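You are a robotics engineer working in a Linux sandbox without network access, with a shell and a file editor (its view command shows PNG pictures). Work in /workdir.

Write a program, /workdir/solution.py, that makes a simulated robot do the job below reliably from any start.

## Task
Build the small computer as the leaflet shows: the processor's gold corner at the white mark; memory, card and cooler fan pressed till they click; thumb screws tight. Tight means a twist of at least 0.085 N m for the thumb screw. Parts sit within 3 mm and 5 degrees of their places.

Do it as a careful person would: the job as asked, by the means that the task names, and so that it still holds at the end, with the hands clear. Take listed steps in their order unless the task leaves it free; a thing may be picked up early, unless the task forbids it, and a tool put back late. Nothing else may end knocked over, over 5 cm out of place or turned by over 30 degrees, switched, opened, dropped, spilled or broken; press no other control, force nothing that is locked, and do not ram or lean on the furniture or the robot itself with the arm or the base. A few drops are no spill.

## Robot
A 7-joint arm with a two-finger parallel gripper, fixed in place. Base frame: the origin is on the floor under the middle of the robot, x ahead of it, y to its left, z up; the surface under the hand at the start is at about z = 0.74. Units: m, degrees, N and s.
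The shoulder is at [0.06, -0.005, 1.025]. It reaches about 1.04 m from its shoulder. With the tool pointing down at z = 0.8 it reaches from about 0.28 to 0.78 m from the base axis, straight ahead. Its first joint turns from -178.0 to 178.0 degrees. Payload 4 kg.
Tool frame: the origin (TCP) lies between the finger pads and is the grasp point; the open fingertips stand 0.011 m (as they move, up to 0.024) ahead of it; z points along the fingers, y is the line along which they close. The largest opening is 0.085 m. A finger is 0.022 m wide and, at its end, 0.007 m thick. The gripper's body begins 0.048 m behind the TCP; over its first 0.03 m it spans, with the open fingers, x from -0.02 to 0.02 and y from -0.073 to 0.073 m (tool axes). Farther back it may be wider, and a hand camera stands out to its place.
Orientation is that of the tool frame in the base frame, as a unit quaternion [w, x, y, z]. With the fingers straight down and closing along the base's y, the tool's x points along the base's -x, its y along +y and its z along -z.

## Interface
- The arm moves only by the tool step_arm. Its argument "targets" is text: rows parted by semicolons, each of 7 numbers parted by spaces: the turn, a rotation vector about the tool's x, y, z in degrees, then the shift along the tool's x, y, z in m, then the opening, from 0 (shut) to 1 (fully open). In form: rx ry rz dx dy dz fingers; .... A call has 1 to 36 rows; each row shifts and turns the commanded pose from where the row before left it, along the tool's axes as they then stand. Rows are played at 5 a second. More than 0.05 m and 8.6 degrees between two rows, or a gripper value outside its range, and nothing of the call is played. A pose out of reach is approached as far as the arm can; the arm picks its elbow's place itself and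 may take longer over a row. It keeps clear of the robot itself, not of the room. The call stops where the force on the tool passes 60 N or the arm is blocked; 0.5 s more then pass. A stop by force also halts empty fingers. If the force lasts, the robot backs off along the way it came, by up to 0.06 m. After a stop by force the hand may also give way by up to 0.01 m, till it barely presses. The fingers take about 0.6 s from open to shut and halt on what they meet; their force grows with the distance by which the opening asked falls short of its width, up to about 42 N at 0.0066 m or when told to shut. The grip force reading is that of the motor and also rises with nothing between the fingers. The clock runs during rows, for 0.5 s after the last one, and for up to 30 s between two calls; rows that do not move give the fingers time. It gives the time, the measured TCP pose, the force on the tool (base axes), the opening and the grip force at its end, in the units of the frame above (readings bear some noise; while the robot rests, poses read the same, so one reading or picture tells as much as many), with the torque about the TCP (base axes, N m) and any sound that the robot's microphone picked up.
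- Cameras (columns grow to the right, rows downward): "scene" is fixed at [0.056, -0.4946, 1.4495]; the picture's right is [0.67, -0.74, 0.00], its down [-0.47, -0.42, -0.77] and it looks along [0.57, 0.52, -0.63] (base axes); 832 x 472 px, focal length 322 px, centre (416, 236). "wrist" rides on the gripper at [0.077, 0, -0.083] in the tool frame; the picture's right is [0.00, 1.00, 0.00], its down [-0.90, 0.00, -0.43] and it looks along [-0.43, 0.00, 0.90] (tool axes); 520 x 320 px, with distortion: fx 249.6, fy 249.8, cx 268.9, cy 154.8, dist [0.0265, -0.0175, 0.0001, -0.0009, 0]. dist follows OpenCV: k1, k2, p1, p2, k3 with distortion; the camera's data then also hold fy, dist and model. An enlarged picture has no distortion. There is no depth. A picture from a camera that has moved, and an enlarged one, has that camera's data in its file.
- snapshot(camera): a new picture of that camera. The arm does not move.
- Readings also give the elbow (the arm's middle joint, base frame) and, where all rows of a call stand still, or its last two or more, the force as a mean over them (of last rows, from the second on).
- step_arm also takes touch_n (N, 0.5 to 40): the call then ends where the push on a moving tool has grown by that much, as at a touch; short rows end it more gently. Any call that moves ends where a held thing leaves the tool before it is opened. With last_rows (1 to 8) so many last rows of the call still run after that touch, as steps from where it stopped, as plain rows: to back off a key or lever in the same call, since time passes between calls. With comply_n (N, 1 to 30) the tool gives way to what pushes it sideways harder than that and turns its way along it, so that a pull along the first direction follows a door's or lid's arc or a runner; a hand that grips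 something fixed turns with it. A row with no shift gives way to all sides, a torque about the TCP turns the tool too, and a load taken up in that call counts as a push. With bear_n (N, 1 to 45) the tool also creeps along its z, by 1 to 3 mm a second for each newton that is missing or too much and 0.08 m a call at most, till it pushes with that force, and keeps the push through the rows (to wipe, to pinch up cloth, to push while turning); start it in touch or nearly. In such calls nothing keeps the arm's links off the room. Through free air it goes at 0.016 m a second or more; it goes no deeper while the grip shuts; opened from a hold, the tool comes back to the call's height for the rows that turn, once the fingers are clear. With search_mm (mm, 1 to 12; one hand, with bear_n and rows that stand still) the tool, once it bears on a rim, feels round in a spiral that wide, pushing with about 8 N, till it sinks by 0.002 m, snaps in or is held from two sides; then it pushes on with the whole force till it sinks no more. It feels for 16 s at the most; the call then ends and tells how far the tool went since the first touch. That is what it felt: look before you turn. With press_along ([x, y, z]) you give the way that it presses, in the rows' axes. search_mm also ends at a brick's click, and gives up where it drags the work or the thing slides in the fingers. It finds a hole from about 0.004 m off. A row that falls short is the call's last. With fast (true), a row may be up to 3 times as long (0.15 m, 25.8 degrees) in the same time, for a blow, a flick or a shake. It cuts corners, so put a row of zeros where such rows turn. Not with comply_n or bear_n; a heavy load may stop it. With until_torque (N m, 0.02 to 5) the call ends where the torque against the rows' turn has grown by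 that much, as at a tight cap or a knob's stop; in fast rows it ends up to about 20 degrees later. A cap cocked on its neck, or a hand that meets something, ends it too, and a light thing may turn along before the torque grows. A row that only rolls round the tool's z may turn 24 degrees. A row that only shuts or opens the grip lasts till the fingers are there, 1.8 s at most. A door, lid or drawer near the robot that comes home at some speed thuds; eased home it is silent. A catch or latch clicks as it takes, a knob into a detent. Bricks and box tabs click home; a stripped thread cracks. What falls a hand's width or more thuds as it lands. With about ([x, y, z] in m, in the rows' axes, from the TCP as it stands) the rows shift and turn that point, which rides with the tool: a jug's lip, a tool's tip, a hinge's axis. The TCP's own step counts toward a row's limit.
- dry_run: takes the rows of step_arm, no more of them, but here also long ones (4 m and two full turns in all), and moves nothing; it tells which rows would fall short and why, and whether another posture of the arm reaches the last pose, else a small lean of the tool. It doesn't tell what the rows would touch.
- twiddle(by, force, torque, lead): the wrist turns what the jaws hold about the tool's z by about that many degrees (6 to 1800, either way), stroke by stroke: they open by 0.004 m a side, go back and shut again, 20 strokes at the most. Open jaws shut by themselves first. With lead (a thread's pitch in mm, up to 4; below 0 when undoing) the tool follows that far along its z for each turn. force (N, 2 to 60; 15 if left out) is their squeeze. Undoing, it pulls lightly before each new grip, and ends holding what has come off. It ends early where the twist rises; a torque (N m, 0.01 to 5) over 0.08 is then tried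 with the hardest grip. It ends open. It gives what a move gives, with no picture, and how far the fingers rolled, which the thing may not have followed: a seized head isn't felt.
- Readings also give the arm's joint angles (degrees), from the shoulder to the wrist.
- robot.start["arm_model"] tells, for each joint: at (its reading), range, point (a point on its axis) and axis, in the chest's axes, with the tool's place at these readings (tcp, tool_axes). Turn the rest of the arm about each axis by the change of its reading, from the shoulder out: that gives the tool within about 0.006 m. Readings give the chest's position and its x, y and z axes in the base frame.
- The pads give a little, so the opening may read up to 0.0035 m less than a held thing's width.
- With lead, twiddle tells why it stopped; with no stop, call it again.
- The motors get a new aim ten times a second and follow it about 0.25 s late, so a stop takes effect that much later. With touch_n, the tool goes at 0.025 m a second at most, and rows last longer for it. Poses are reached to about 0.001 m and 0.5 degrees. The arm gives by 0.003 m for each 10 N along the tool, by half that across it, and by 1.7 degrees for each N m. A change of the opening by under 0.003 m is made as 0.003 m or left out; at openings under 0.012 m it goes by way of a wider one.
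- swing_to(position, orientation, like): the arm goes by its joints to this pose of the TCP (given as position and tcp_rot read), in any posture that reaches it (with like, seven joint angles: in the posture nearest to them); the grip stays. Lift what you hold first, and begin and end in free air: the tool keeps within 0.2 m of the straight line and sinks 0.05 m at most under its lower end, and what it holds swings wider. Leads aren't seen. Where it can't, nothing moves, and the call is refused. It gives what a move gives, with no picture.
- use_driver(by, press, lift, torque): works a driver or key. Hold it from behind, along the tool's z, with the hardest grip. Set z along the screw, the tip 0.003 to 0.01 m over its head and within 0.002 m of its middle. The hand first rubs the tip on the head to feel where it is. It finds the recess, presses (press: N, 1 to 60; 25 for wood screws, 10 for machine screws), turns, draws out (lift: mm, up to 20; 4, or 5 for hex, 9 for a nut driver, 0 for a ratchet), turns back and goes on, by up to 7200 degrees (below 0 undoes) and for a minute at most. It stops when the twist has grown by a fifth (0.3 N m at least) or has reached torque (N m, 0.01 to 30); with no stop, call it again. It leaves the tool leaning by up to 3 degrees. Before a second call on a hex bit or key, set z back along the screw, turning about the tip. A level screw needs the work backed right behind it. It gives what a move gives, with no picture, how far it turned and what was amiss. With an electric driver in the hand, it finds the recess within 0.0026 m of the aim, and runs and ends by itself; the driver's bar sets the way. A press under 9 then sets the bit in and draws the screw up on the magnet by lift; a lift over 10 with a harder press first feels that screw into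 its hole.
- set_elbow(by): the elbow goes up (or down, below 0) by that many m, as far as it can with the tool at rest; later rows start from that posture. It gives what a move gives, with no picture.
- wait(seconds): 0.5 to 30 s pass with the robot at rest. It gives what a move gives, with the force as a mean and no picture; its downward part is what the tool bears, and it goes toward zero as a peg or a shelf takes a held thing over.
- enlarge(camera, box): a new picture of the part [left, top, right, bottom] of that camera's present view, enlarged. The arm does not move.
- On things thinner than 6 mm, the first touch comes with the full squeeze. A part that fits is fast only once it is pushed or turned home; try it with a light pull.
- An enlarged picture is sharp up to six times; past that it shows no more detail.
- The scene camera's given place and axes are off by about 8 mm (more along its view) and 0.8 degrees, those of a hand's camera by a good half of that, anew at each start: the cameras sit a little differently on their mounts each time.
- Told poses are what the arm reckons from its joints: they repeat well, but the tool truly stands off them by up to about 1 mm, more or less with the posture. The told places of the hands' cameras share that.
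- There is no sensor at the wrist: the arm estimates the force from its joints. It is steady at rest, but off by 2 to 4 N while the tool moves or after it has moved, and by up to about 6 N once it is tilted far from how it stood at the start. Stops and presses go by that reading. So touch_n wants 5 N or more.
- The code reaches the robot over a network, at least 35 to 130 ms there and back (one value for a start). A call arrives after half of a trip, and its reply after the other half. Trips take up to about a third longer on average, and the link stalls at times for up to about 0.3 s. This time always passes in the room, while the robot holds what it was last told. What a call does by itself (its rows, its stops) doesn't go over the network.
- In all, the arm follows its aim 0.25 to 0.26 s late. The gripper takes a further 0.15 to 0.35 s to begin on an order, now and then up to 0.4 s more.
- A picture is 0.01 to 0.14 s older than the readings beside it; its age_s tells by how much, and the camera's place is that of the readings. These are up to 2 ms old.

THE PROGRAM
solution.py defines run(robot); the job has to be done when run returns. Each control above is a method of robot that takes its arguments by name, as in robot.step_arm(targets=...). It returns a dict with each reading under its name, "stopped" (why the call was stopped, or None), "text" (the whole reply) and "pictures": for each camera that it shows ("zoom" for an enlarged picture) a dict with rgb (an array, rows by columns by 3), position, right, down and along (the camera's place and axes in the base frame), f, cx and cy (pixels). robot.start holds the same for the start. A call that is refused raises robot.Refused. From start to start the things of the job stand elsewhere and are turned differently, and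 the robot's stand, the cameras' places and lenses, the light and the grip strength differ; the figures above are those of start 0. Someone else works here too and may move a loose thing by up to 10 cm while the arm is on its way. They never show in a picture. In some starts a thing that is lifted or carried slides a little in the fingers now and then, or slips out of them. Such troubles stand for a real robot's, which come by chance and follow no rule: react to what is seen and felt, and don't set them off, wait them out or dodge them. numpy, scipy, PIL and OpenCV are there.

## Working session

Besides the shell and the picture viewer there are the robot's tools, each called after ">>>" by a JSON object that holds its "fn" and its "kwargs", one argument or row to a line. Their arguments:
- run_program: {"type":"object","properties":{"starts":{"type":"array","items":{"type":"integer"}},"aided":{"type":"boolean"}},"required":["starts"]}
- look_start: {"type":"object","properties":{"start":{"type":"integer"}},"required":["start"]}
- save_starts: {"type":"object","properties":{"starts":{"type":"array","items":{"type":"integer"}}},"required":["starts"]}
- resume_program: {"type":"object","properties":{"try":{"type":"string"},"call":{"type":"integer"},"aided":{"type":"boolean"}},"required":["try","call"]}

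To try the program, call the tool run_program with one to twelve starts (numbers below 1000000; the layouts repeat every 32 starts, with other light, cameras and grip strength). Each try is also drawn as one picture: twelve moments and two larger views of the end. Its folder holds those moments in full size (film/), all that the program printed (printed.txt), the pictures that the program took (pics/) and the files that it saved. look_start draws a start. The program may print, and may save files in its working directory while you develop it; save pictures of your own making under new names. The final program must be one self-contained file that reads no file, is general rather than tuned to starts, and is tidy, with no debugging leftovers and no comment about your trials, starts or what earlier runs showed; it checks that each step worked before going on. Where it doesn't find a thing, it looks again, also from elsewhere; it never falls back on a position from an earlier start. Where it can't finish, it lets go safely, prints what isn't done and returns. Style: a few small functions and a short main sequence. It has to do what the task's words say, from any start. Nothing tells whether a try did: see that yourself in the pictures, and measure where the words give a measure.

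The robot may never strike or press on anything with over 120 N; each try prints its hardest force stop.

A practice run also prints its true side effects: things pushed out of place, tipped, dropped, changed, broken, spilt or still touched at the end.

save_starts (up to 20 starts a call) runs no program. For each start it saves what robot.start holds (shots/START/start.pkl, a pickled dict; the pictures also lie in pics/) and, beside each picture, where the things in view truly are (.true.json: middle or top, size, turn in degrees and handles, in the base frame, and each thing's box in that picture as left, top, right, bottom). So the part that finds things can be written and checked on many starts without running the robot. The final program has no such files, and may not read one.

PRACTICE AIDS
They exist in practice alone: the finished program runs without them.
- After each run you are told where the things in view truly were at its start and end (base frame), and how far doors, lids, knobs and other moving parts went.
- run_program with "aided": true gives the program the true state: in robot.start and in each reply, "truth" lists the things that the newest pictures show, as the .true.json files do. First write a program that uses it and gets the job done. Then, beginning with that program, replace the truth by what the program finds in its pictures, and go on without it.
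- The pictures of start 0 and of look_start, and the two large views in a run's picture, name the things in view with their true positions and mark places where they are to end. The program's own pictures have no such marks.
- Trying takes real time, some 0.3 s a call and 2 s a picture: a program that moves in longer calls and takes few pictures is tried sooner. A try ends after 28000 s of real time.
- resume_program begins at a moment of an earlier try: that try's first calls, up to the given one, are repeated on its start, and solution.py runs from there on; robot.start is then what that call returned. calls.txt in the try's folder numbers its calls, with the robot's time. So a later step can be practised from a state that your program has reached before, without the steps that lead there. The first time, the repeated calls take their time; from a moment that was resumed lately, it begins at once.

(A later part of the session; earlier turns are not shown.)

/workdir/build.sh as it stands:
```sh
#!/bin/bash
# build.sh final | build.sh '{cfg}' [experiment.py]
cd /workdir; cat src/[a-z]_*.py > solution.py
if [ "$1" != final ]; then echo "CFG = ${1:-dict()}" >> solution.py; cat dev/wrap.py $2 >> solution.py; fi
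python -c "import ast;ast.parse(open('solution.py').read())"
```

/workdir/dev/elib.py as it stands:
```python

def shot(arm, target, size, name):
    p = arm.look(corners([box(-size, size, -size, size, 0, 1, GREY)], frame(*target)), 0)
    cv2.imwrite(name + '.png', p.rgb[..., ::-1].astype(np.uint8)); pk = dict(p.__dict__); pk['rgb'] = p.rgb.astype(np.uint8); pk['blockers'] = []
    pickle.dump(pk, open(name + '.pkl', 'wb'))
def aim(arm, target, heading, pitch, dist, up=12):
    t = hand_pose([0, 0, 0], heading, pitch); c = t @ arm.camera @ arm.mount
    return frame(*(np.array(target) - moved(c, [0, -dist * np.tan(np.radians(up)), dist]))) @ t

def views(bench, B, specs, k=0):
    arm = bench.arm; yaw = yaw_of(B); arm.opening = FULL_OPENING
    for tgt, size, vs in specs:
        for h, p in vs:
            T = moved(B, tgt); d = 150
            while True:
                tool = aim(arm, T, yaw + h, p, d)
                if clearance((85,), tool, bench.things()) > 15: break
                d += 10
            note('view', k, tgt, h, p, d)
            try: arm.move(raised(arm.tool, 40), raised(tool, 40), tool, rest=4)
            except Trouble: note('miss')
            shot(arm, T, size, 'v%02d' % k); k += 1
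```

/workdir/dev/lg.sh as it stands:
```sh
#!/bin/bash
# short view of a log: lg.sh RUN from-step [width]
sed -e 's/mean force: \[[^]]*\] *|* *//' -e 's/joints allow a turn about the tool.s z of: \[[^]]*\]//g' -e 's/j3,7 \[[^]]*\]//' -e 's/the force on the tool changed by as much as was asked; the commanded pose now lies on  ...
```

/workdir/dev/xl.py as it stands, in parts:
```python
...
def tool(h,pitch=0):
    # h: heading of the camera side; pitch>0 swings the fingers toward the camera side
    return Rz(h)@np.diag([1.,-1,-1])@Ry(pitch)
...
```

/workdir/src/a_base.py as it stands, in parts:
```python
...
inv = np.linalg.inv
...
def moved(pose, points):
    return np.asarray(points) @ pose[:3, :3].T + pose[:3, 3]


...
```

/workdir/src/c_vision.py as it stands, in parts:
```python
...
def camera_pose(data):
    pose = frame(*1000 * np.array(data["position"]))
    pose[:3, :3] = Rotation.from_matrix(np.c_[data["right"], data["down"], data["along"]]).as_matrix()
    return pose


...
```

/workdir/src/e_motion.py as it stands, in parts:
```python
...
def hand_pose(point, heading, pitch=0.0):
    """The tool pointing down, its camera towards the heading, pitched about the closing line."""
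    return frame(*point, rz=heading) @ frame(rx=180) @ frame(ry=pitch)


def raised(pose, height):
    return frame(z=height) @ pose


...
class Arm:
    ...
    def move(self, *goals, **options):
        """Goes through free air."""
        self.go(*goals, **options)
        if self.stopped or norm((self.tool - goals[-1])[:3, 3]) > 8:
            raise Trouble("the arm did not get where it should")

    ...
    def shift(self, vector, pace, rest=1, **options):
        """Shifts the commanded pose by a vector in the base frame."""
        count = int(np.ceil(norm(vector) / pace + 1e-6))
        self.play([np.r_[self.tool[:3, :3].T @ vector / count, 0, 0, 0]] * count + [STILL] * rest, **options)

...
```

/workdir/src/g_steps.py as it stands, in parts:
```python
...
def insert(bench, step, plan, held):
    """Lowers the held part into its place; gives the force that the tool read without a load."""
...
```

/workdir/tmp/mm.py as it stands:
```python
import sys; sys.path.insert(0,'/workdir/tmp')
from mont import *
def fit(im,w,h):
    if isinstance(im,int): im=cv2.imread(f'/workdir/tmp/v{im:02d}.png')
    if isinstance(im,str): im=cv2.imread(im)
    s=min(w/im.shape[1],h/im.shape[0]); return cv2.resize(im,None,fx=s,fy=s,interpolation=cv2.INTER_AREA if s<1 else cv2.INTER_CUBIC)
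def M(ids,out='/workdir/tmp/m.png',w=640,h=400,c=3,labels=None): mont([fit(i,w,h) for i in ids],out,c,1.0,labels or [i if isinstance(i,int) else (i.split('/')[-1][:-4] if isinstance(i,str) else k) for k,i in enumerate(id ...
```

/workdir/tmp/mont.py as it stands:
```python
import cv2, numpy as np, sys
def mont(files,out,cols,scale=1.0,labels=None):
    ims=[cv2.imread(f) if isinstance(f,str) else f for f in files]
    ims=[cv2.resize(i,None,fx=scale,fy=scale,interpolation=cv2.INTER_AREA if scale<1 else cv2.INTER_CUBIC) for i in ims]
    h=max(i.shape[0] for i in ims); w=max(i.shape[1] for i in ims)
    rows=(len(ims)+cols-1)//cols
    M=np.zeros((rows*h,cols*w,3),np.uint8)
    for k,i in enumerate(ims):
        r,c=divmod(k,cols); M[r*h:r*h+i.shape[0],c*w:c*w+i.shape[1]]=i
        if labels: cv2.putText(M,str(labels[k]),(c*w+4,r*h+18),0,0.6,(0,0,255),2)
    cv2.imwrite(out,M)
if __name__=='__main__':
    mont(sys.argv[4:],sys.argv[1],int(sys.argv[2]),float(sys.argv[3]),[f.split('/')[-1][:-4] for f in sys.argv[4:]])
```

```bash
cd /workdir && dev/lg.sh 018_start15 5 150 | grep -v -e 'inspect' -e colour | head -90
```

```text
== step 5 cooler fan after call 137
 plan [ 0. 0. 25.39 0 0. 0 0. ] (50, 62, 90)
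 fit#64 approach d [-0.49 0 -0.26 0 0 -0.06] m 0.88
felt [ 0.17 -0.09 -0.08 0.22 -0.29 0 ]
 c146 230s grip<pick 3 [-16.5 635. 765.3] F [-0.3, -0.1, 0.1] w 50.0 g 41.7 
 fit#65 measure_held d [-0.18 0.01 0. 0 0. 0. ] m 0.72
 fit#66 measure_held d [-0.04 0.05 0.26 0 -0.74 0. ] m 0.74
 fit#67 measure_case d [-0.64 -0.45 -0.63 0. 0. 0.1 ] m 0.58
 c160 251s shift<insert<place 12 {'touch_n': 7} [378.5 466.4 820.4] F [-0.1, -1.1, 1.0] w 50.0 g 41.6 STOP stopped in row 12: TOUCH 
depth [ 0.74 -0.27 1.78 -0.27 -0.05 0.07]
then [ 0.74 -0.27 1.78 -0.27 -0.05 0.07]
 c161 253s shift<press<place 6 [378.8 466.6 820.1] F [-0.7, -2.6, 6.9] w 50.0 g 41.8 
 c162 255s shift<press<place 6 [378.9 466.5 820. ] F [-1.8, -3.0, 12.9] w 50.0 g 42.2 
 c163 256s shift<press<place 6 [379. 466.5 819.9] F [-3.1, -5.0, 19.4] w 50.0 g 41.3 
 c164 258s shift<press<place 5 [378.7 466.6 819.4] F [-2.9, -5.1, 23.7] w 50.0 g 41.6 
 c165 259s shift<press<place 4 [378.6 466.5 819.3] F [-2.2, -4.2, 24.6] w 50.0 g 41.7 
 c166 261s shift<press<place 4 [378.7 466.3 819.3] F [-1.7, -2.0, 25.5] w 50.0 g 41.8 
 c167 262s shift<press<place 4 [378.7 466.3 819.3] F [-1.7, -2.0, 25.5] w 50.0 g 41.3 
 c168 263s shift<press<place 4 [378.6 466.1 819.2] F [-0.7, -1.0, 26.5] w 50.0 g 42.0 
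 c169 265s shift<relax<place 6 [377.8 464. 819.8] F [0.4, 1.3, 7.6] w 50.0 g 42.3 
 c170 267s shift<relax<place 4 [377.9 463.5 819.9] F [0.4, 1.1, 3.3] w 50.0 g 41.9 
 c173 272s grip<press_from_above<place 3 [377.6 461.5 842.2] F [-0.3, -0.8, -0.6] w 0.0 g 32.5 
 c181 282s shift<press_from_above<place 10 {'touch_n': 6} [378.2 466. 834. ] F [-0.5, -1.0, 1.1] w 0.0 g 32.2 STOP stopped in row 8: TOUCH 
top [ 0.57 0.21 -1.06 -0.02 -0.26 0 ]
 c182 284s shift<press<press_from_above 6 [378. 466.2 833.8] F [-0.3, -1.2, 6.6] w 0.0 g 31.9 
 c183 286s shift<press<press_from_above 6 [378.5 466.8 833.5] F [-1.5, -1.7, 12.9] w 0.0 g 31.8 
 c184 288s shift<press<press_from_above 6 [378.8 467.1 833.4] F [-1.7, -2.5, 18.6] w 0.0 g 32.0 
 c185 290s shift<press<press_from_above 6 [378.9 467.3 833.3] F [-2.0, -3.3, 24.6] w 0.0 g 32.2 
 c186 291s shift<press<press_from_above 6 [378.7 467.4 833. ] F [-3.2, -5.1, 30.9] w 0.0 g 31.7 
KEYS ['stopped', 'text', 'time', 'position', 'tcp_rot', 'wrist_force', 'mean force', 'moment', 'gripper_width', 'grasp_force', 'joint angles', 'elbow'
 c187 293s shift<press<press_from_above 6 [378.2 467.2 832. ] F [-3.3, -5.9, 37.3] w 0.0 g 32.0 | heard: snap
top [ 1.42 -0.64 0.94 0.04 0.51 0.11] True
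 c188 295s shift<relax<press_from_above 8 [377.7 465.9 832.5] F [0.8, 1.3, 9.9] w 0.0 g 32.1 
 c189 297s shift<relax<press_from_above 5 [377.4 464.7 832.8] F [1.1, 1.5, 3.7] w 0.0 g 32.1 
 c190 298s shift<relax<press_from_above 4 [377.1 464.4 832.9] F [1.3, 0.6, 2.1] w 0.0 g 32.0 
 c191 300s shift<press_from_above<place 7 [376.9 463.9 857. ] F [-0.6, 0.0, -0.8] w 0.0 g 32.4 
 fit#68 measure_case d [ 0.13 0.42 0.19 0. 0. -0.17] m 0.62
result [-0.91 -1.03 0. 0 0 0.25] 0.63
== step 6 card after call 196
 plan [0 0. 57.84 0 0 0 90. ] (1.5, 13.5, 0)
 fit#72 approach d [-0.28 -1.1 0.29 0. 0 0.01] m 0.69
felt [ 0.4 0.44 -0.01 0.41 0.01 -0.06]
 c210 328s grip<pick 3 [339.7 198.6 802.8] F [-0.7, -0.2, 0.0] w 1.4 g 34.6 
 fit#73 measure_held d [ 0.1 -0.02 0 0 0. 0 ] m 0.52
 fit#74 measure_held d [ 0.37 -0.05 -0.99 0 0.02 0 ] m 0.58
 fit#75 measure_case d [0.42 0.01 0.43 0. 0. 0.24] m 0.61
 c224 348s shift<insert<place 13 {'touch_n': 7} [335. 537.6 819.3] F [0.6, -0.1, 2.5] w 1.4 g 34.8 STOP stopped in row 12: TOUCH 
depth [ 0.15 0.58 1.76 0.05 -0.15 0.1 ]
then [ 0.15 0.58 1.76 0.05 -0.15 0.1 ]
 c225 350s shift<press<place 6 [335.2 537.9 819.2] F [-0.1, -1.7, 8.7] w 1.4 g 34.7 
 c226 351s shift<press<place 6 [335.3 538. 819.1] F [-1.0, -3.7, 14.7] w 1.4 g 34.6 
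 c227 353s shift<press<place 6 [335.2 537.8 819.1] F [-1.4, -3.5, 19.6] w 1.4 g 34.7 
 c228 355s shift<press<place 5 [335.2 537.9 819. ] F [-2.1, -4.9, 24.1] w 1.4 g 34.2 
 c229 356s shift<press<place 4 [335.1 537.8 819. ] F [-1.4, -4.3, 25.2] w 1.4 g 35.0 
 c230 357s shift<press<place 4 [335.1 537.5 819. ] F [-1.2, -2.2, 25.3] w 1.4 g 34.2 
 c231 359s shift<press<place 4 [335.1 537.5 819. ] F [-1.3, -2.1, 25.3] w 1.4 g 34.5 
 c232 360s shift<press<place 4 [335. 537.3 819. ] F [-0.8, -1.7, 26.1] w 1.4 g 35.0 
 c233 362s shift<relax<place 6 [334.4 536.1 819.3] F [0.3, 3.2, 8.8] w 1.4 g 34.4 
 c234 364s shift<relax<place 5 [334.4 536.1 819.4] F [1.1, 3.5, 3.4] w 1.4 g 34.2 
 c235 365s shift<relax<place 4 [334.6 536.3 819.4] F [0.1, 3.1, 2.1] w 1.4 g 34.7 
 c238 370s grip<press_from_above<place 3 [334.9 534.6 843.9] F [0.2, -0.1, 0.4] w 0.0 g 34.0 
 c241 374s shift<press_from_above<place 10 {'touch_n': 6} [333.3 537.2 834. ] F [-0.3, -0.8, 1.8] w 0.0 g 33.6 STOP stopped in row 8: TOUCH 
top [-0.66 -0.91 -1.54 0.15 -0.06 0. ]
 c242 376s shift<press<press_from_above 6 [333.5 536.7 833.2] F [-1.6, -1.9, 6.7] w 0.0 g 34.0 
 c243 378s shift<press<press_from_above 6 [332.7 537.1 832.7] F [-2.7, -2.4, 12.4] w 0.0 g 33.6 
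 c244 380s shift<press<press_from_above 6 [331.5 537.4 831.9] F [-3.1, -3.2, 16.9] w 0.0 g 34.3 
 c245 382s shift<press<press_from_above 6 [331.7 537.4 831.1] F [-2.9, -2.8, 21.4] w 0.0 g 33.6 
 c246 383s shift<press<press_from_above 6 [332. 537.3 830.9] F [-2.8, -3.6, 25.8] w 0.0 g 33.4 
top [-1.51 -1.9 1.56 0.25 0.6 0. ] False
 c247 385s shift<relax<press_from_above 6 [331.1 536.2 832.4] F [-1.3, 0.7, 10.5] w 0.0 g 33.9 
 c248 387s shift<relax<press_from_above 5 [331.4 534.8 833.1] F [-0.4, 0.1, 5.8] w 0.0 g 33.6 
 c249 388s shift<relax<press_from_above 4 [330.9 534.2 833.5] F [0.4, 0.1, 3.6] w 0.0 g 33.7 
 c250 390s shift<press_from_above<place 7 [331. 533.4 857.3] F [0.0, 0.0, -2.6] w 0.0 g 34.2 
 fit#76 measure_case d [ 0.05 -0.38 -0.56 0. 0. -0.15] m 0.59
result [ 1.76 0.79 0 0 0 0.07] 0.3
== step 7 memory after call 255
 plan [ 0. 0. 44.95 0 0. 0 0. ] (5, 17, 0)
 fit#80 approach d [ 0.1 0.04 -0.08 0. 0 -0.02] m 0.91
felt [-0.26 0.37 -0.63 -0.31 0.15 -0.25]
 c269 419s grip<pick 3 [498.2 104.7 790.4] F [1.1, -0.7, -0.5] w 4.8 g 39.6 
 fit#81 measure_held d [ 0.29 -0.03 0. 0 0 0 ] m 0.58
 fit#82 measure_held d [-0.06 -0.03 1.37 0. 1.61 0 ] m 0.63
 fit#83 measure_case d [-0.06 0.93 0.76 0 0. -0.12] m 0.67
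 c283 439s shift<insert<place 16 {'touch_n': 7} [334.1 432.1 814.3] F [0.6, -0.6, 2.0] w 4.8 g 38.6 STOP stopped in row 9: TOUCH 
depth [ 0.47 0.41 8.84 0.09 -0.06 -0.1 ]
 c284 441s shift<press<insert 6 [334.2 432. 813.8] F [1.1, -1.1, 7.0] w 4.8 g 39.1 
 c285 442s shift<press<insert 5 [334.2 432. 812.8] F [0.7, -1.6, 10.0] w 4.8 g 38.6 
 c286 444s shift<press<insert 4 [334.4 432.4 810.9] F [1.6, -0.8, 9.8] w 4.8 g 38.8 
then [ 0.37 1.08 5.44 0.41 0.07 -0.1 ]
 c287 445s shift<insert<place 9 {'touch_n': 7} [334.4 432.4 810.9] F [2.2, 0.7, 1.3] w 4.8 g 39.5 STOP stopped in row 5: TOUCH 
```

```bash
cd /workdir
dev/lg.sh 018_start15 7 130 | grep -v -e 'inspect' -e colour -e 'press<' | sed -n '8,42p'; echo; dev/lg.sh 018_start5 6 130 | grep -v -e 'inspect' -e colour -e 'press<' -e relax | head -44; python dev/heldtruth.py 018_start15 | tail -2 | cut -c1-600; python - <<'EOF'
import sys; sys.path.insert(0,'tmp')
from mm import *
ims=[cv2.imread('runs/018_start15/fits/%03d.jpg'%k) for k in (73,77,81,84)]
cv2.imwrite('tmp/m.png',np.vstack(ims))
EOF
```

```text
 fit#83 measure_case d [-0.06 0.93 0.76 0 0. -0.12] m 0.67
 c283 439s shift<insert<place 16 {'touch_n': 7} [334.1 432.1 814.3] F [0.6, -0.6, 2.0] w 4.8 g 38.6 STOP stopped in row 9: TOUCH 
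depth [ 0.47 0.41 8.84 0.09 -0.06 -0.1 ]
then [ 0.37 1.08 5.44 0.41 0.07 -0.1 ]
 c287 445s shift<insert<place 9 {'touch_n': 7} [334.4 432.4 810.9] F [2.2, 0.7, 1.3] w 4.8 g 39.5 STOP stopped in row 5: TOUCH 
depth [ 0.39 0.8 5.43 0.04 0.05 -0.1 ]
then [ 0.37 0.94 5.44 0.41 0.07 -0.1 ]
 c291 452s shift<insert<place 10 [334.6 431.3 830.3] F [2.0, -0.4, -1.8] w 4.8 g 38.8 
 fit#84 measure_held d [-0.13 0.06 0. 0. 0. 0 ] m 0.7
 fit#85 measure_held d [-0.08 0.08 -0.75 0. 0.14 0 ] m 0.7
 fit#86 measure_case d [ 0.53 -0.01 0.13 0 0. 0.02] m 0.62
 c299 460s shift<insert<place 16 {'touch_n': 7} [334. 432.1 814.7] F [1.6, -0.2, 1.2] w 4.8 g 38.8 STOP stopped in row 9: TOUCH 
depth [-0.35 0.28 9.1 0.04 0.05 -0.12]
then [-0.32 1. 5.7 0.15 0.09 -0.12]
 c302 465s shift<insert<place 9 {'touch_n': 7} [334.6 432.6 810.9] F [1.9, -0.3, 1.9] w 4.8 g 39.6 STOP stopped in row 3: TOUCH 
depth [-0.32 1.14 5.3 0.15 0.09 -0.12]
then [-0.27 1.12 5.21 0.3 0.03 -0.12]
 c306 472s shift<insert<place 10 [335.3 430.6 831.3] F [0.0, -1.1, -1.6] w 4.8 g 38.9 
 fit#87 measure_held d [ 0.05 -0.08 0 0 0. 0 ] m 0.66
 fit#88 measure_held d [ 0.11 -0.07 -0.66 0 0.04 0 ] m 0.69
 fit#89 measure_case d [-0.15 -0.04 -0.07 0 0. -0.02] m 0.64
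 c318 484s shift<insert<place 16 {'touch_n': 7} [333.8 432.1 814.7] F [-0.3, -0.8, 1.0] w 4.8 g 39.2 STOP stopped in row 8: TOUCH 
depth [-0.21 0.07 9.18 -0.17 -0.04 -0.21]
then [-0.27 0.58 6.88 0.3 0.03 -0.31]
 c323 492s shift<insert<place 10 {'touch_n': 7} [333.9 431.9 810.8] F [1.8, 1.5, 0.2] w 4.8 g 38.7 STOP stopped in row 3: TOUCH 
depth [-0.04 0.57 5.28 0.56 0.01 -0.31]
then [-0.08 0.51 5.38 0.66 0.05 -0.31]
 c326 498s shift<insert<place 10 [333.5 431.9 831.1] F [1.5, 0.1, -1.0] w 4.8 g 38.9 
 fit#90 measure_held d [-0.01 0.02 0 0. 0. 0 ] m 0.66
 fit#91 measure_held d [ 0.05 0.03 -0.64 0. 0.03 0 ] m 0.67
 fit#92 measure_case d [ 0.18 -0.27 0.16 0 0. 0 ] m 0.62
 c338 510s shift<insert<place 16 {'touch_n': 7} [333.1 432.4 814.3] F [1.0, -0.7, 2.5] w 4.8 g 38.9 STOP stopped in row 9: TOUCH 
depth [-1.25 0.37 8.62 0.26 0.13 -0.31]
then [-1.02 1.31 6.62 0.72 0.2 -0.21]
 c343 518s shift<insert<place 10 {'touch_n': 7} [333.5 432.7 810.8] F [3.0, 1.0, -0.5] w 4.8 g 38.7 STOP stopped in row 5: TOUCH 

== step 6 card after call 186
 plan [0 0. 57.84 0 0 0 90. ] (1.5, 13.5, 0)
 fit#81 approach d [-0.24 -0.42 -0.06 0 0 0.07] m 0.65
felt [ 0.41 0.67 -0.18 -0.12 -0.29 0.32]
 c200 311s grip<pick 3 [438.6 130.2 802.7] F [1.2, -0.8, 2.2] w 1.1 g 42.3 
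 fit#82 measure_held d [-0.12 0.06 0 0. 0. 0 ] m 0.64
 fit#83 measure_held d [ 0.13 0.03 -0.83 0. -0.08 0. ] m 0.69
 fit#84 measure_case d [-0.37 0.37 0.51 0. 0. -0.17] m 0.52
 c214 332s shift<insert<place 13 {'touch_n': 7} [405.7 467.2 819. ] F [-0.3, -1.6, 6.2] w 1.1 g 42.6 
depth [ 0.02 -0.14 1.24 0.05 -0.27 -0.04]
then [ 0.02 -0.14 1.24 0.05 -0.27 -0.04]
 c224 348s grip<press_from_above<place 3 [403.3 464. 841.8] F [0.6, 0.3, -0.5] w 0.0 g 40.5 
 c226 352s shift<press_from_above<place 10 {'touch_n': 6} [404.8 467.1 834.1] F [0.6, 0.9, 1.5] w 0.0 g 40.6 STOP stopped in row 8
top [-0.37 -0.88 -1.58 -0.26 0.02 0 ]
top [-1.15 -1.8 1.92 -0.19 0.17 -0.04] False
 c235 367s shift<press_from_above<place 7 [403.7 465.5 857.5] F [3.2, 1.2, 2.0] w 0.0 g 40.0 
 fit#85 measure_case d [-0.02 0.18 0.04 0. 0. 0.2 ] m 0.55
result [-1.14 1.3 0. 0 0. -0.29] 0.3
== step 7 memory after call 240
 c242 377s set_elbow 1 {'by': 0.2} [ 376. -13.1 1045.6] F [0.9, -1.5, 1.8] w 85.3 g 0.1 out of reach, approached as far as the arm
 plan [ 0. 0. 44.95 0 0. 0 0. ] (5, 17, 0)
 fit#89 approach d [-0.35 -0.94 -0.14 0. 0 -0.04] m 0.91
felt [-0.36 -0.23 0.1 0.11 -0.23 -0.1 ]
 c255 399s grip<pick 3 [514.7 30.1 789.7] F [1.9, 0.0, 1.4] w 4.7 g 46.9 
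 fit#90 measure_held d [-0.44 -0.1 0. 0 0 0. ] m 0.47
 fit#91 measure_held d [-0.39 -0.07 -0.27 0 -0.05 0. ] m 0.51
 fit#92 measure_case d [ 0.34 -0.22 -0.77 0. 0 0.05] m 0.61
 c269 419s shift<insert<place 16 {'touch_n': 7} [404.1 360.8 813.8] F [1.4, 1.9, 1.7] w 4.7 g 47.3 STOP stopped in row 8: TOUCH 
depth [-0.49 0.62 9.95 0.27 0.01 -0.09]
then [-0.73 0.44 6.35 0.59 0.14 -0.09]
 c275 428s shift<insert<place 10 {'touch_n': 7} [403.7 360.4 810.1] F [3.1, 3.2, 2.2] w 4.7 g 46.7 STOP stopped in row 5: TOUCH 
depth [-0.58 0.5 6.25 0.85 0.12 -0.09]
then [-0.55 0.35 6.35 0.29 0.26 -0.09]
 c279 435s shift<insert<place 10 [403.8 359.2 829.8] F [1.0, 0.3, 0.9] w 4.7 g 46.9 
 fit#93 measure_held d [-0.01 0.06 0 0 0 0. ] m 0.53
 fit#94 measure_held d [ 0.03 0.08 -0.63 0 0.19 0. ] m 0.57
 fit#95 measure_case d [-0.29 0.22 0.14 0. 0 0 ] m 0.64
 c291 447s shift<insert<place 16 {'touch_n': 7} [404.5 360.7 814. ] F [1.7, 1.1, 3.8] w 4.7 g 46.8 STOP stopped in row 8: TOUCH 
depth [-0.11 0.45 10.01 0.14 0.32 -0.19]
then [-0.32 0.83 8.01 0.17 -0.04 -0.09]
 c296 454s shift<insert<place 11 {'touch_n': 7} [404.4 361.4 810.2] F [1.1, 0.7, 2.9] w 4.7 g 46.7 STOP stopped in row 4: TOUCH 
depth [-0.42 0.98 6.21 0.27 0.01 -0.2 ]
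then [-0.48 0.68 6.31 0.53 -0.01 -0.09]
 c300 461s shift<insert<place 10 [402.8 360.6 829.4] F [1.8, -0.6, -0.2] w 4.7 g 46.3 
card (5 -1 -34 t3) (4 -1 -35 t3) (7 0 -34 t0) (6 -0 -34 t0) (6 0 -34 t1) (6 0 -34 t1) (6 0 -34 t0)
memory (0 -1 -29 t1) (1 -1 -30 t1) (1 -0 -30 t0) (1 1 -29 t0) (1 0 -30 t0) (0 0 -30 t0) (1 -0 -30 t0) (1 -0 -30 t0) (1 0 -29 t0) (1 -1 -30 t0) (1 0 -30 t0) (1 -0 -30 t0) (1 0 -29 t0) (1 -0 -30 t1) (1 0 -30 t1) (1 -0 -30 t0) (1 -0 -30 t1) (0 0 -30 t1) (1 -1 -30 t0) (1 -1 -30 t0) (1 -0 -30 t0)
```

View /workdir/tmp/m.png

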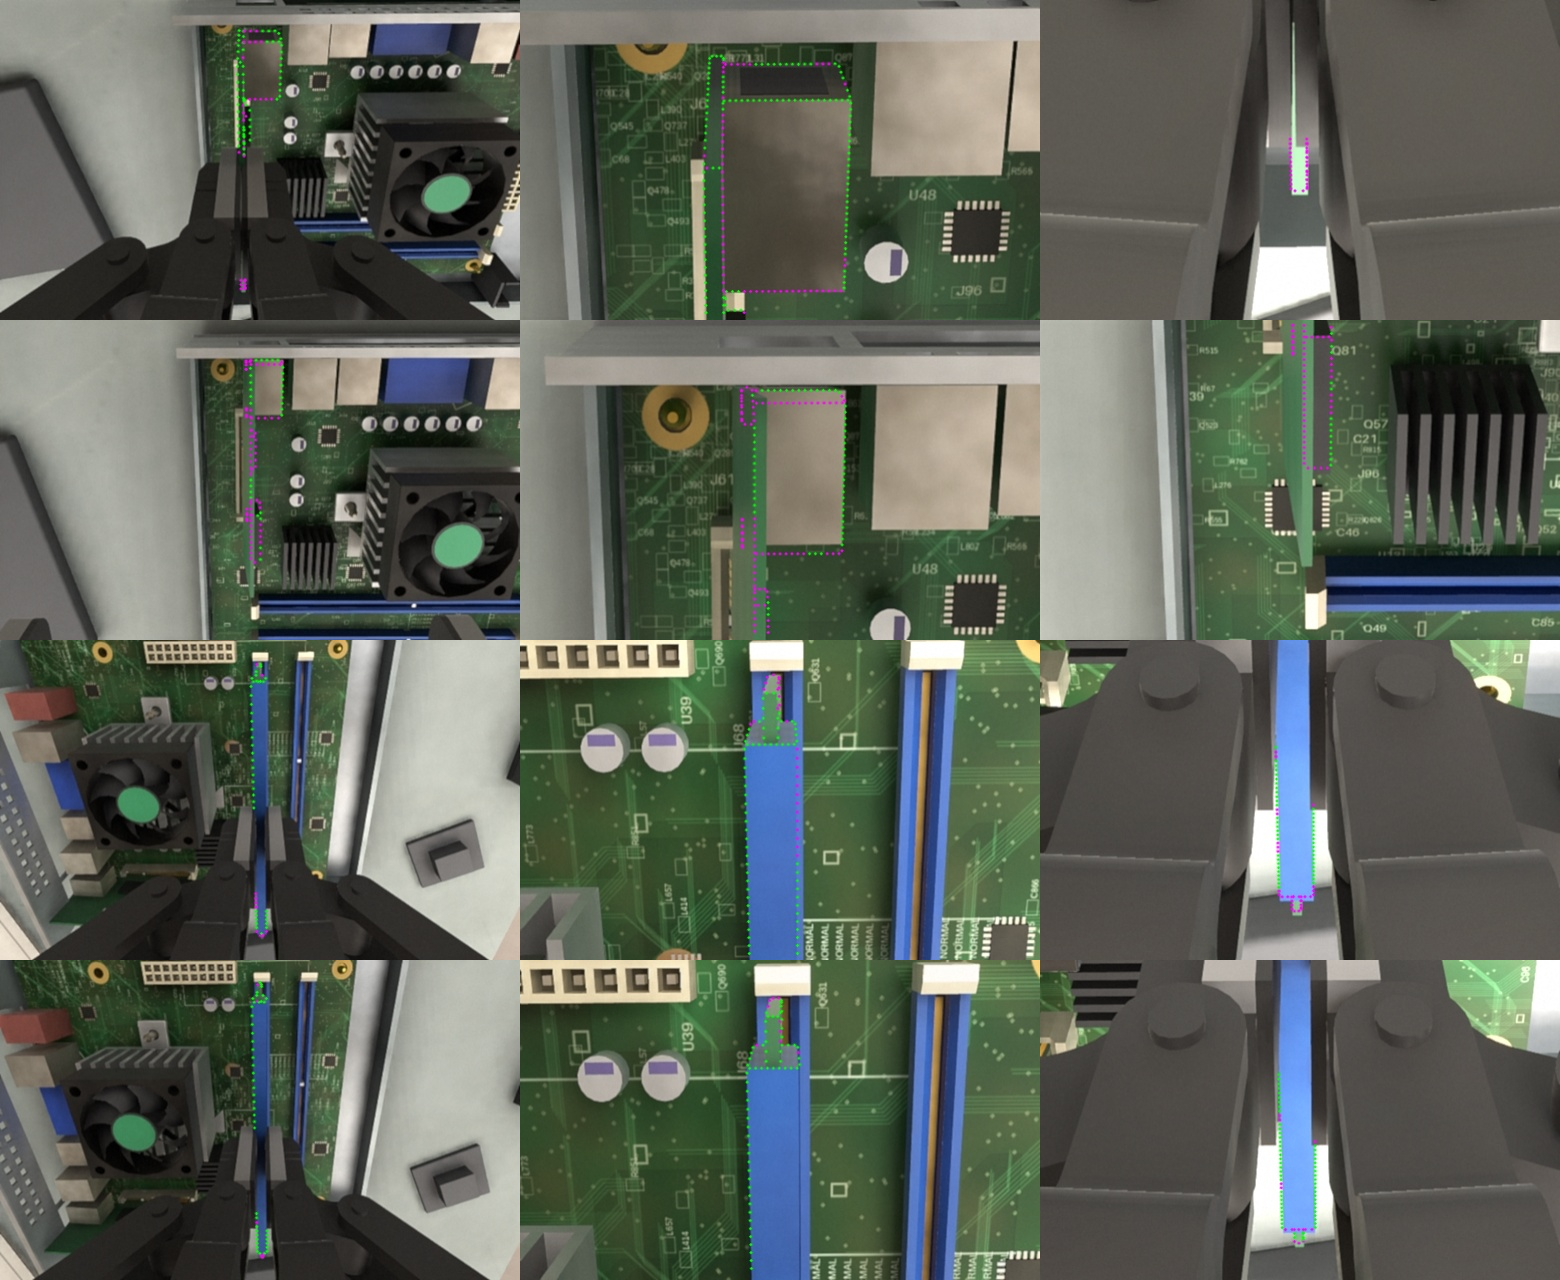

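```bash
cd /workdir && for r in "018_start15 280 291" "018_start5 266 279"; do set -- $r; for c in $(seq $2 $3); do grep -E "^  c$c " runs/$1/log.txt | sed -e 's/j3,7.*//' -e 's/<place//;s/<install//' | cut -c1-170; done; echo; done; python - <<'EOF'
import sys; sys.path.insert(0,'tmp')
from mm import *
import glob
M(['runs/018_start15/film.png'],w=1900,h=1500,c=1)
print(sorted(glob.glob('runs/018_start15/film/*')))
EOF
```

```text
  c280 434s go<move<align 3  [332.8 432.  818.6] F [2.2, -0.5, -0.7] M [-0.12, 0.17, 0.14] w 4.8 g 38.9 
  c281 435s go<move<align 3  [333.6 432.9 819.6] F [1.5, -0.1, -0.4] M [-0.17, 0.15, 0.11] w 4.8 g 38.9 
  c282 437s go<move<align 3  [333.8 431.3 819.6] F [0.8, -0.3, -0.3] M [-0.16, 0.1, 0.16] w 4.8 g 39.2 
  c283 439s shift<insert 16 {'touch_n': 7} [334.1 432.1 814.3] F [0.6, -0.6, 2.0] M [-0.12, 0.03, 0.27] w 4.8 g 38.6 
  c284 441s shift<press<insert 6  [334.2 432.  813.8] F [1.1, -1.1, 7.0] M [-0.07, 0.06, 0.3] w 4.8 g 39.1 
  c285 442s shift<press<insert 5  [334.2 432.  812.8] F [0.7, -1.6, 10.0] M [-0.13, 0.06, 0.26] w 4.8 g 38.6 
  c286 444s shift<press<insert 4  [334.4 432.4 810.9] F [1.6, -0.8, 9.8] M [-0.16, 0.21, 0.26] w 4.8 g 38.8 
  c287 445s shift<insert 9 {'touch_n': 7} [334.4 432.4 810.9] F [2.2, 0.7, 1.3] M [-0.27, 0.22, 0.2] w 4.8 g 39.5 
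  c288 447s shift<press<insert 6  [334.3 432.3 810.9] F [2.3, -0.2, 8.0] M [-0.25, 0.19, 0.2] w 4.8 g 38.7 
  c289 449s shift<press<insert 5  [334.3 432.3 810.9] F [1.6, -1.0, 11.5] M [-0.33, 0.19, 0.21] w 4.8 g 38.6 
  c290 450s shift<press<insert 4  [334.3 432.3 810.9] F [0.5, -0.6, 13.2] M [-0.33, 0.22, 0.2] w 4.8 g 39.1 
  c291 452s shift<insert 10  [334.6 431.3 830.3] F [2.0, -0.4, -1.8] M [-0.25, 0.14, 0.09] w 4.8 g 38.8 

  c266 414s go<move<align 3  [404.8 360.2 817.8] F [0.4, 0.6, 0.4] M [-0.13, 0.06, 0.01] w 4.7 g 47.3 
  c267 415s go<move<align 3  [404.4 360.2 817.8] F [1.1, 0.8, -0.8] M [-0.16, 0.12, -0.04] w 4.7 g 46.8 
  c268 416s go<move<align 3  [404.6 360.  817.8] F [1.7, 1.8, -0.8] M [-0.28, 0.35, -0.05] w 4.7 g 46.8 
  c269 419s shift<insert 16 {'touch_n': 7} [404.1 360.8 813.8] F [1.4, 1.9, 1.7] M [-0.34, 0.3, 0.0] w 4.7 g 47.3 
  c270 420s shift<press<insert 6  [404.1 360.9 813.1] F [0.4, 1.7, 7.6] M [-0.34, 0.25, -0.01] w 4.7 g 47.1 
  c271 422s shift<press<insert 5  [404.2 361.  812.6] F [0.0, 1.1, 9.4] M [-0.33, 0.26, -0.01] w 4.7 g 46.5 
  c272 423s shift<press<insert 4  [404.2 360.8 812. ] F [0.8, 0.8, 11.3] M [-0.35, 0.2, 0.01] w 4.7 g 46.4 
  c273 425s shift<press<insert 4  [404.2 360.8 812. ] F [0.8, 0.6, 11.4] M [-0.33, 0.2, 0.0] w 4.7 g 47.1 
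  c274 426s shift<press<insert 4  [403.7 360.6 810.2] F [2.0, 2.8, 11.1] M [-0.54, 0.13, 0.0] w 4.7 g 47.0 
  c275 428s shift<insert 10 {'touch_n': 7} [403.7 360.4 810.1] F [3.1, 3.2, 2.2] M [-0.23, 0.43, 0.1] w 4.7 g 46.7 
  c276 429s shift<press<insert 5  [403.9 360.5 810.2] F [2.1, 1.6, 9.2] M [-0.29, 0.31, 0.08] w 4.7 g 46.9 
  c277 431s shift<press<insert 4  [403.9 360.5 810.2] F [1.8, 1.2, 10.9] M [-0.31, 0.31, 0.08] w 4.7 g 46.7 
  c278 432s shift<press<insert 4  [404.  360.5 810.2] F [0.1, 0.9, 13.5] M [-0.39, 0.37, 0.03] w 4.7 g 46.8 
  c279 435s shift<insert 10  [403.8 359.2 829.8] F [1.0, 0.3, 0.9] M [-0.13, 0.27, 0.0] w 4.7 g 46.9 

['runs/018_start15/film/00_0s.png', 'runs/018_start15/film/01_25s.png', 'runs/018_start15/film/02_52s.png', 'runs/018_start15/film/03_91s.png', 'runs/018_start15/film/04_118s.png', 'runs/018_start15/film/05_149s.png', 'runs/018_start15/film/06_189s.png', 'runs/018_start15/film/07_237s.png', 'runs/018_start15/film/08_295s.png', 'runs/018_start15/film/09_393s.png', 'runs/018_start15/film/10_486s.png', 'runs/018_start15/film/11_574s.png']
```

View /workdir/tmp/m.png

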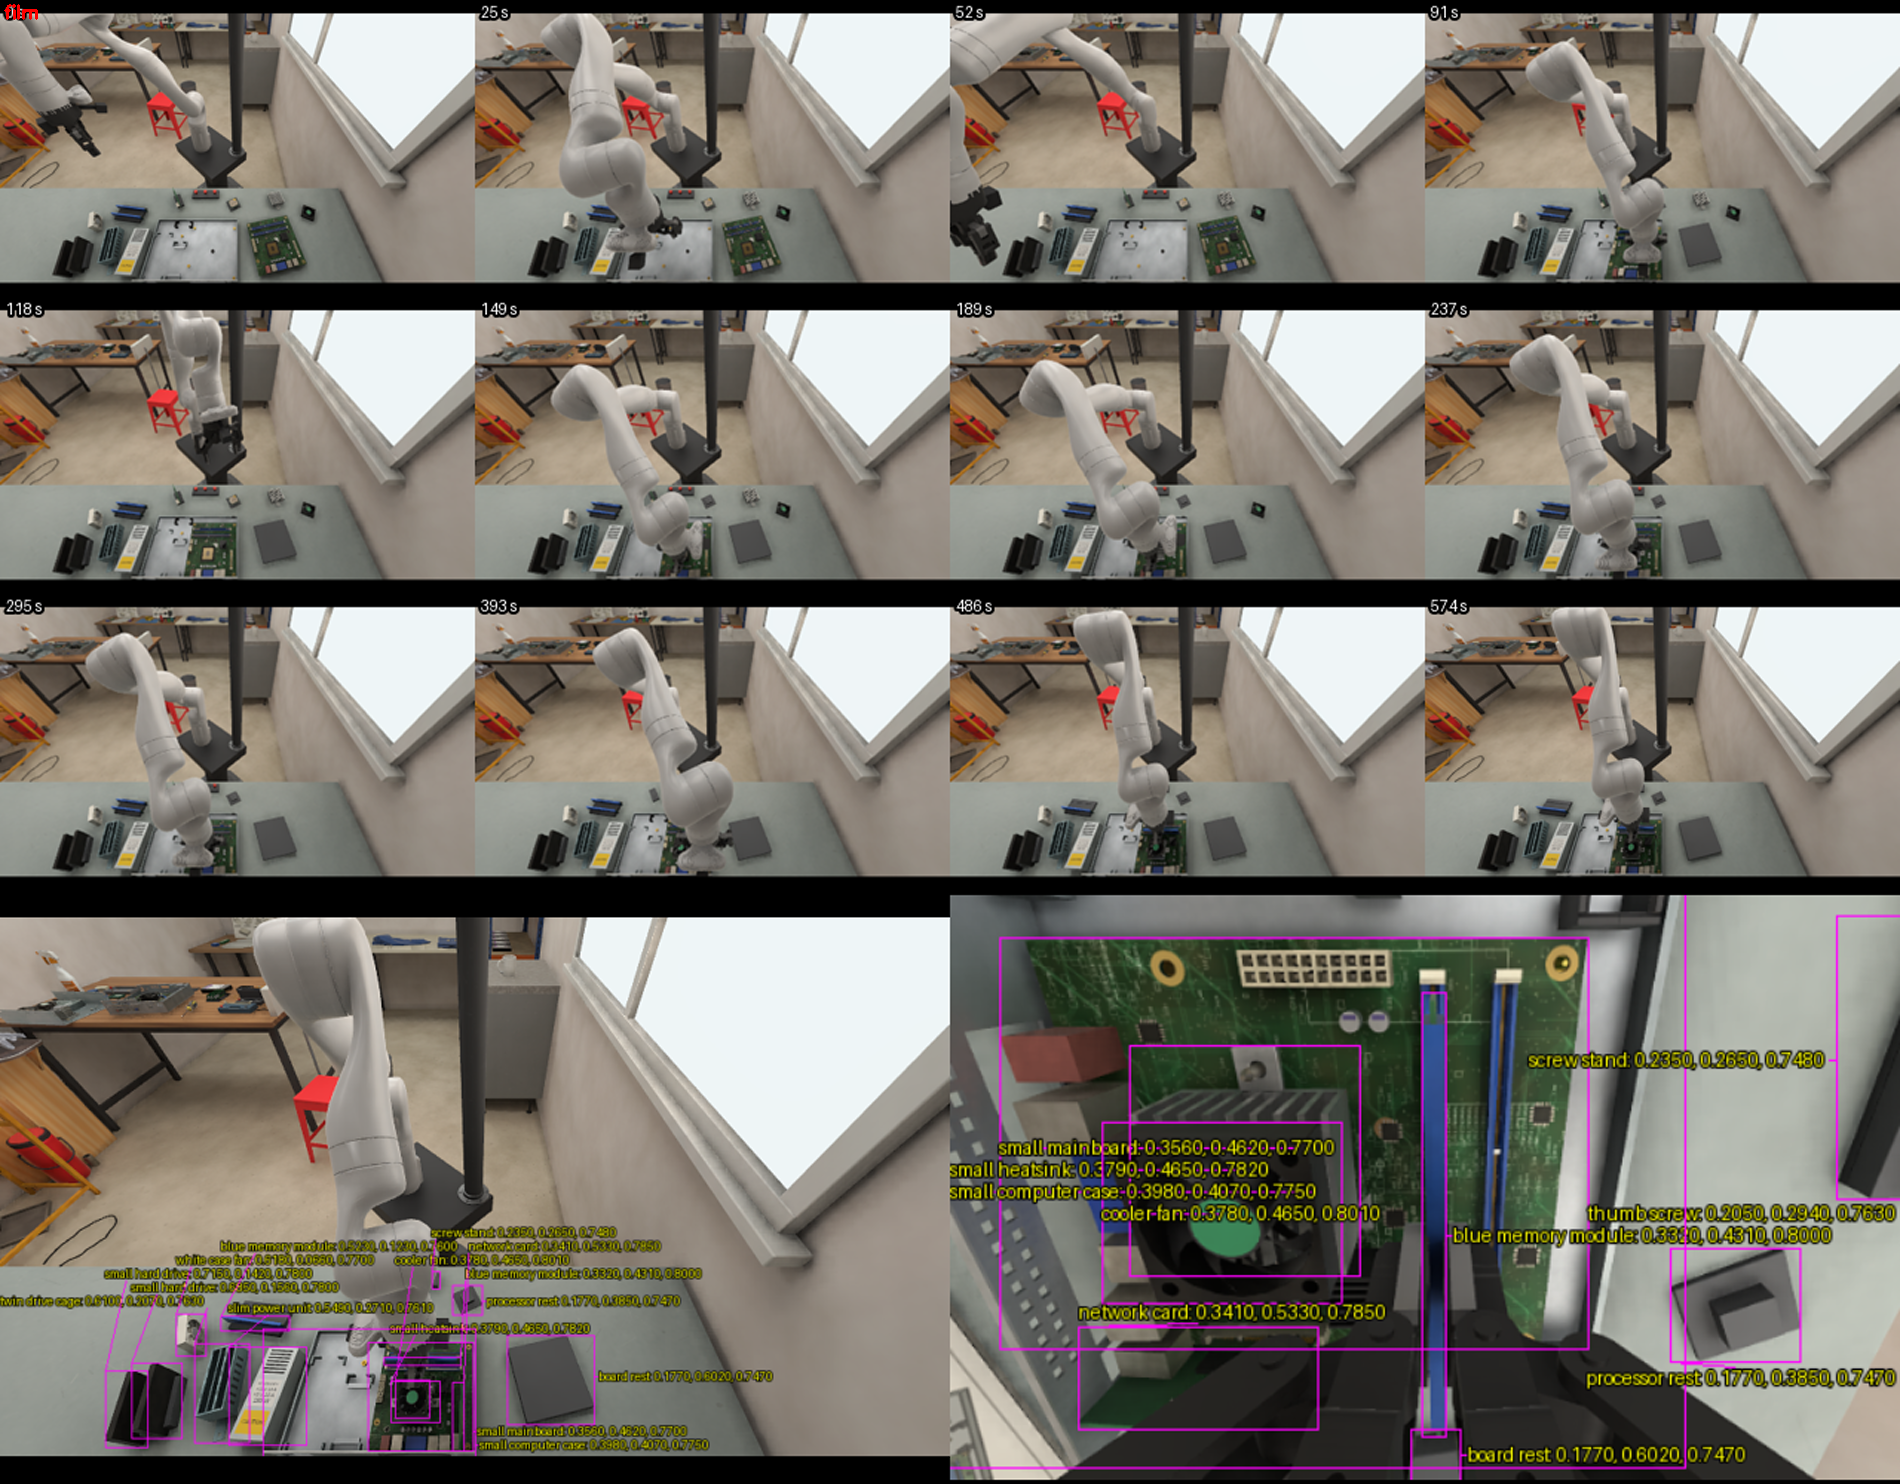

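```bash
cd /workdir && cat > dev/e3.py <<'EOF'

def scene_zoom(arm, point, half, name):
    s = arm.robot.snapshot(camera='scene')['pictures']['scene']; p = moved(inv(camera_pose(s)), point); u = np.array([s['cx'], s['cy']]) + s['f'] * p[:2] / p[2]
    h = np.array([half, half * 472 / 832]); u = np.clip(u, h, [832, 472] - h)
    z = arm.robot.enlarge(camera='scene', box=[int(v) for v in (*(u - h), *(u + h))])['pictures']['zoom']; cv2.imwrite(name + '.png', z['rgb'][..., ::-1]); return s
def install(bench, step):
    arm = bench.arm; arm.opening = 0
    B = bench.case @ bench.built[1][2]
    arm.shift([0, 0, 40], 5.0, rest=3)
    shot(arm, moved(B, [8, -58, 5]), 20, 'v00'); pickle.dump(B, open('B.pkl', 'wb'))
    arm.move(raised(arm.tool, 100))
    s = scene_zoom(arm, arm.tool[:3, 3], 70, 'v01')
    for k, h in enumerate((-20, 160)):
        arm.move(hand_pose([420, -50, 1100], h), rest=4); scene_zoom(arm, arm.tool[:3, 3] - [0, 0, 30], 70, 'v%02d' % (k + 2))
EOF
./build.sh 'dict(count=1, resume="/workdir/runs/018_start15/state07.pkl")' "dev/elib.py dev/e3.py"
```

```text
(no output)
```

>>> {"fn": "resume_program", "kwargs": {
  "try": "018_start15",
  "call": 282,
  "aided": true
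}}

```text
start 15: the program ran to its end; ended at 442 s after 5 calls; force stops 0; side effects: mini ram is still touched; picture: runs/019_start15/film.png
truly, at the start (base frame, m): small mainboard middle [0.177, 0.602, 0.768], turned -33.0 degrees; new processor middle [0.177, 0.384, 0.756], turned -19.0 degrees; small heatsink middle [0.033, 0.502, 0.757], turned 60.0 degrees; slim power unit middle [0.549, 0.271, 0.761], turned 132.0 degrees; twin drive cage middle [0.61, 0.207, 0.763], turned 150.0 degrees; small hard drive middle [0.685, 0.156, 0.78], turned -25.0 degrees; small hard drive middle [0.715, 0.142, 0.78], turned -25.0 degrees; white case fan middle [0.618, 0.066, 0.77], turned -108.0 degrees; thumb screw middle [0.205, 0.294, 0.763], turned -44.0 degrees; thumb screw middle [0.235, 0.265, 0.763], turned -44.0 degrees; thumb screw middle [0.265, 0.236, 0.763], turned -44.0 degrees; cooler fan middle [-0.016, 0.635, 0.747], turned -70.0 degrees; blue memory module middle [0.498, 0.104, 0.76], turned -52.0 degrees; blue memory module middle [0.523, 0.123, 0.76], turned -52.0 degrees; network card middle [0.344, 0.197, 0.769], turned -14.0 degrees; memory stand middle [0.511, 0.114, 0.746], turned -52.0 degrees
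truly, at the end (base frame, m): small mainboard middle [0.356, 0.462, 0.77], turned -45.0 degrees; small heatsink middle [0.379, 0.464, 0.782], turned 135.0 degrees; slim power unit middle [0.549, 0.271, 0.761], turned 132.0 degrees; twin drive cage middle [0.61, 0.207, 0.763], turned 150.0 degrees; small hard drive middle [0.685, 0.156, 0.78], turned -25.0 degrees; small hard drive middle [0.715, 0.142, 0.78], turned -25.0 degrees; white case fan middle [0.618, 0.066, 0.77], turned -108.0 degrees; thumb screw middle [0.205, 0.294, 0.763], turned -44.0 degrees; thumb screw middle [0.235, 0.265, 0.763], turned -44.0 degrees; thumb screw middle [0.265, 0.236, 0.763], turned -44.0 degrees; cooler fan middle [0.379, 0.464, 0.801], turned -135.0 degrees; blue memory module middle [0.335, 0.431, 0.929], turned -45.0 degrees; blue memory module middle [0.523, 0.123, 0.76], turned -52.0 degrees; network card middle [0.341, 0.533, 0.785], turned -46.0 degrees; small computer case middle [0.398, 0.407, 0.775], turned -45.0 degrees; processor rest middle [0.177, 0.385, 0.747], turned -19.0 degrees
EXC KeyError('position') step 7
```

```bash
cd /workdir && python -c "
import sys; sys.path.insert(0,'tmp')
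from mm import M
M(['runs/019_start15/v%02d.png'%k for k in range(4)]+['tmp/v63.png'],w=950,h=540,c=2)"
```

```text
[ WARN:0@0.022] global loadsave.cpp:275 findDecoder imread_('runs/019_start15/v01.png'): can't open/read file: check file path/integrity
Traceback (most recent call last):
  File "<string>", line 4, in <module>
    M(['runs/019_start15/v%02d.png'%k for k in range(4)]+['tmp/v63.png'],w=950,h=540,c=2)
    ~^^^^^^^^^^^^^^^^^^^^^^^^^^^^^^^^^^^^^^^^^^^^^^^^^^^^^^^^^^^^^^^^^^^^^^^^^^^^^^^^^^^^
  File "/workdir/tmp/mm.py", line 7, in M
    def M(ids,out='/workdir/tmp/m.png',w=640,h=400,c=3,labels=None): mont([fit(i,w,h) for i in ids],out,c,1.0,labels or [i if isinstance(i,int) else (i.split('/')[-1][:-4] if isinstance(i,str) else k) for k,i in enumerate(ids)])
                                                                           ~~~^^^^^^^
  File "/workdir/tmp/mm.py", line 6, in fit
    s=min(w/im.shape[1],h/im.shape[0]); return cv2.resize(im,None,fx=s,fy=s,interpolation=cv2.INTER_AREA if s<1 else cv2.INTER_CUBIC)
            ^^^^^^^^
AttributeError: 'NoneType' object has no attribute 'shape'
```

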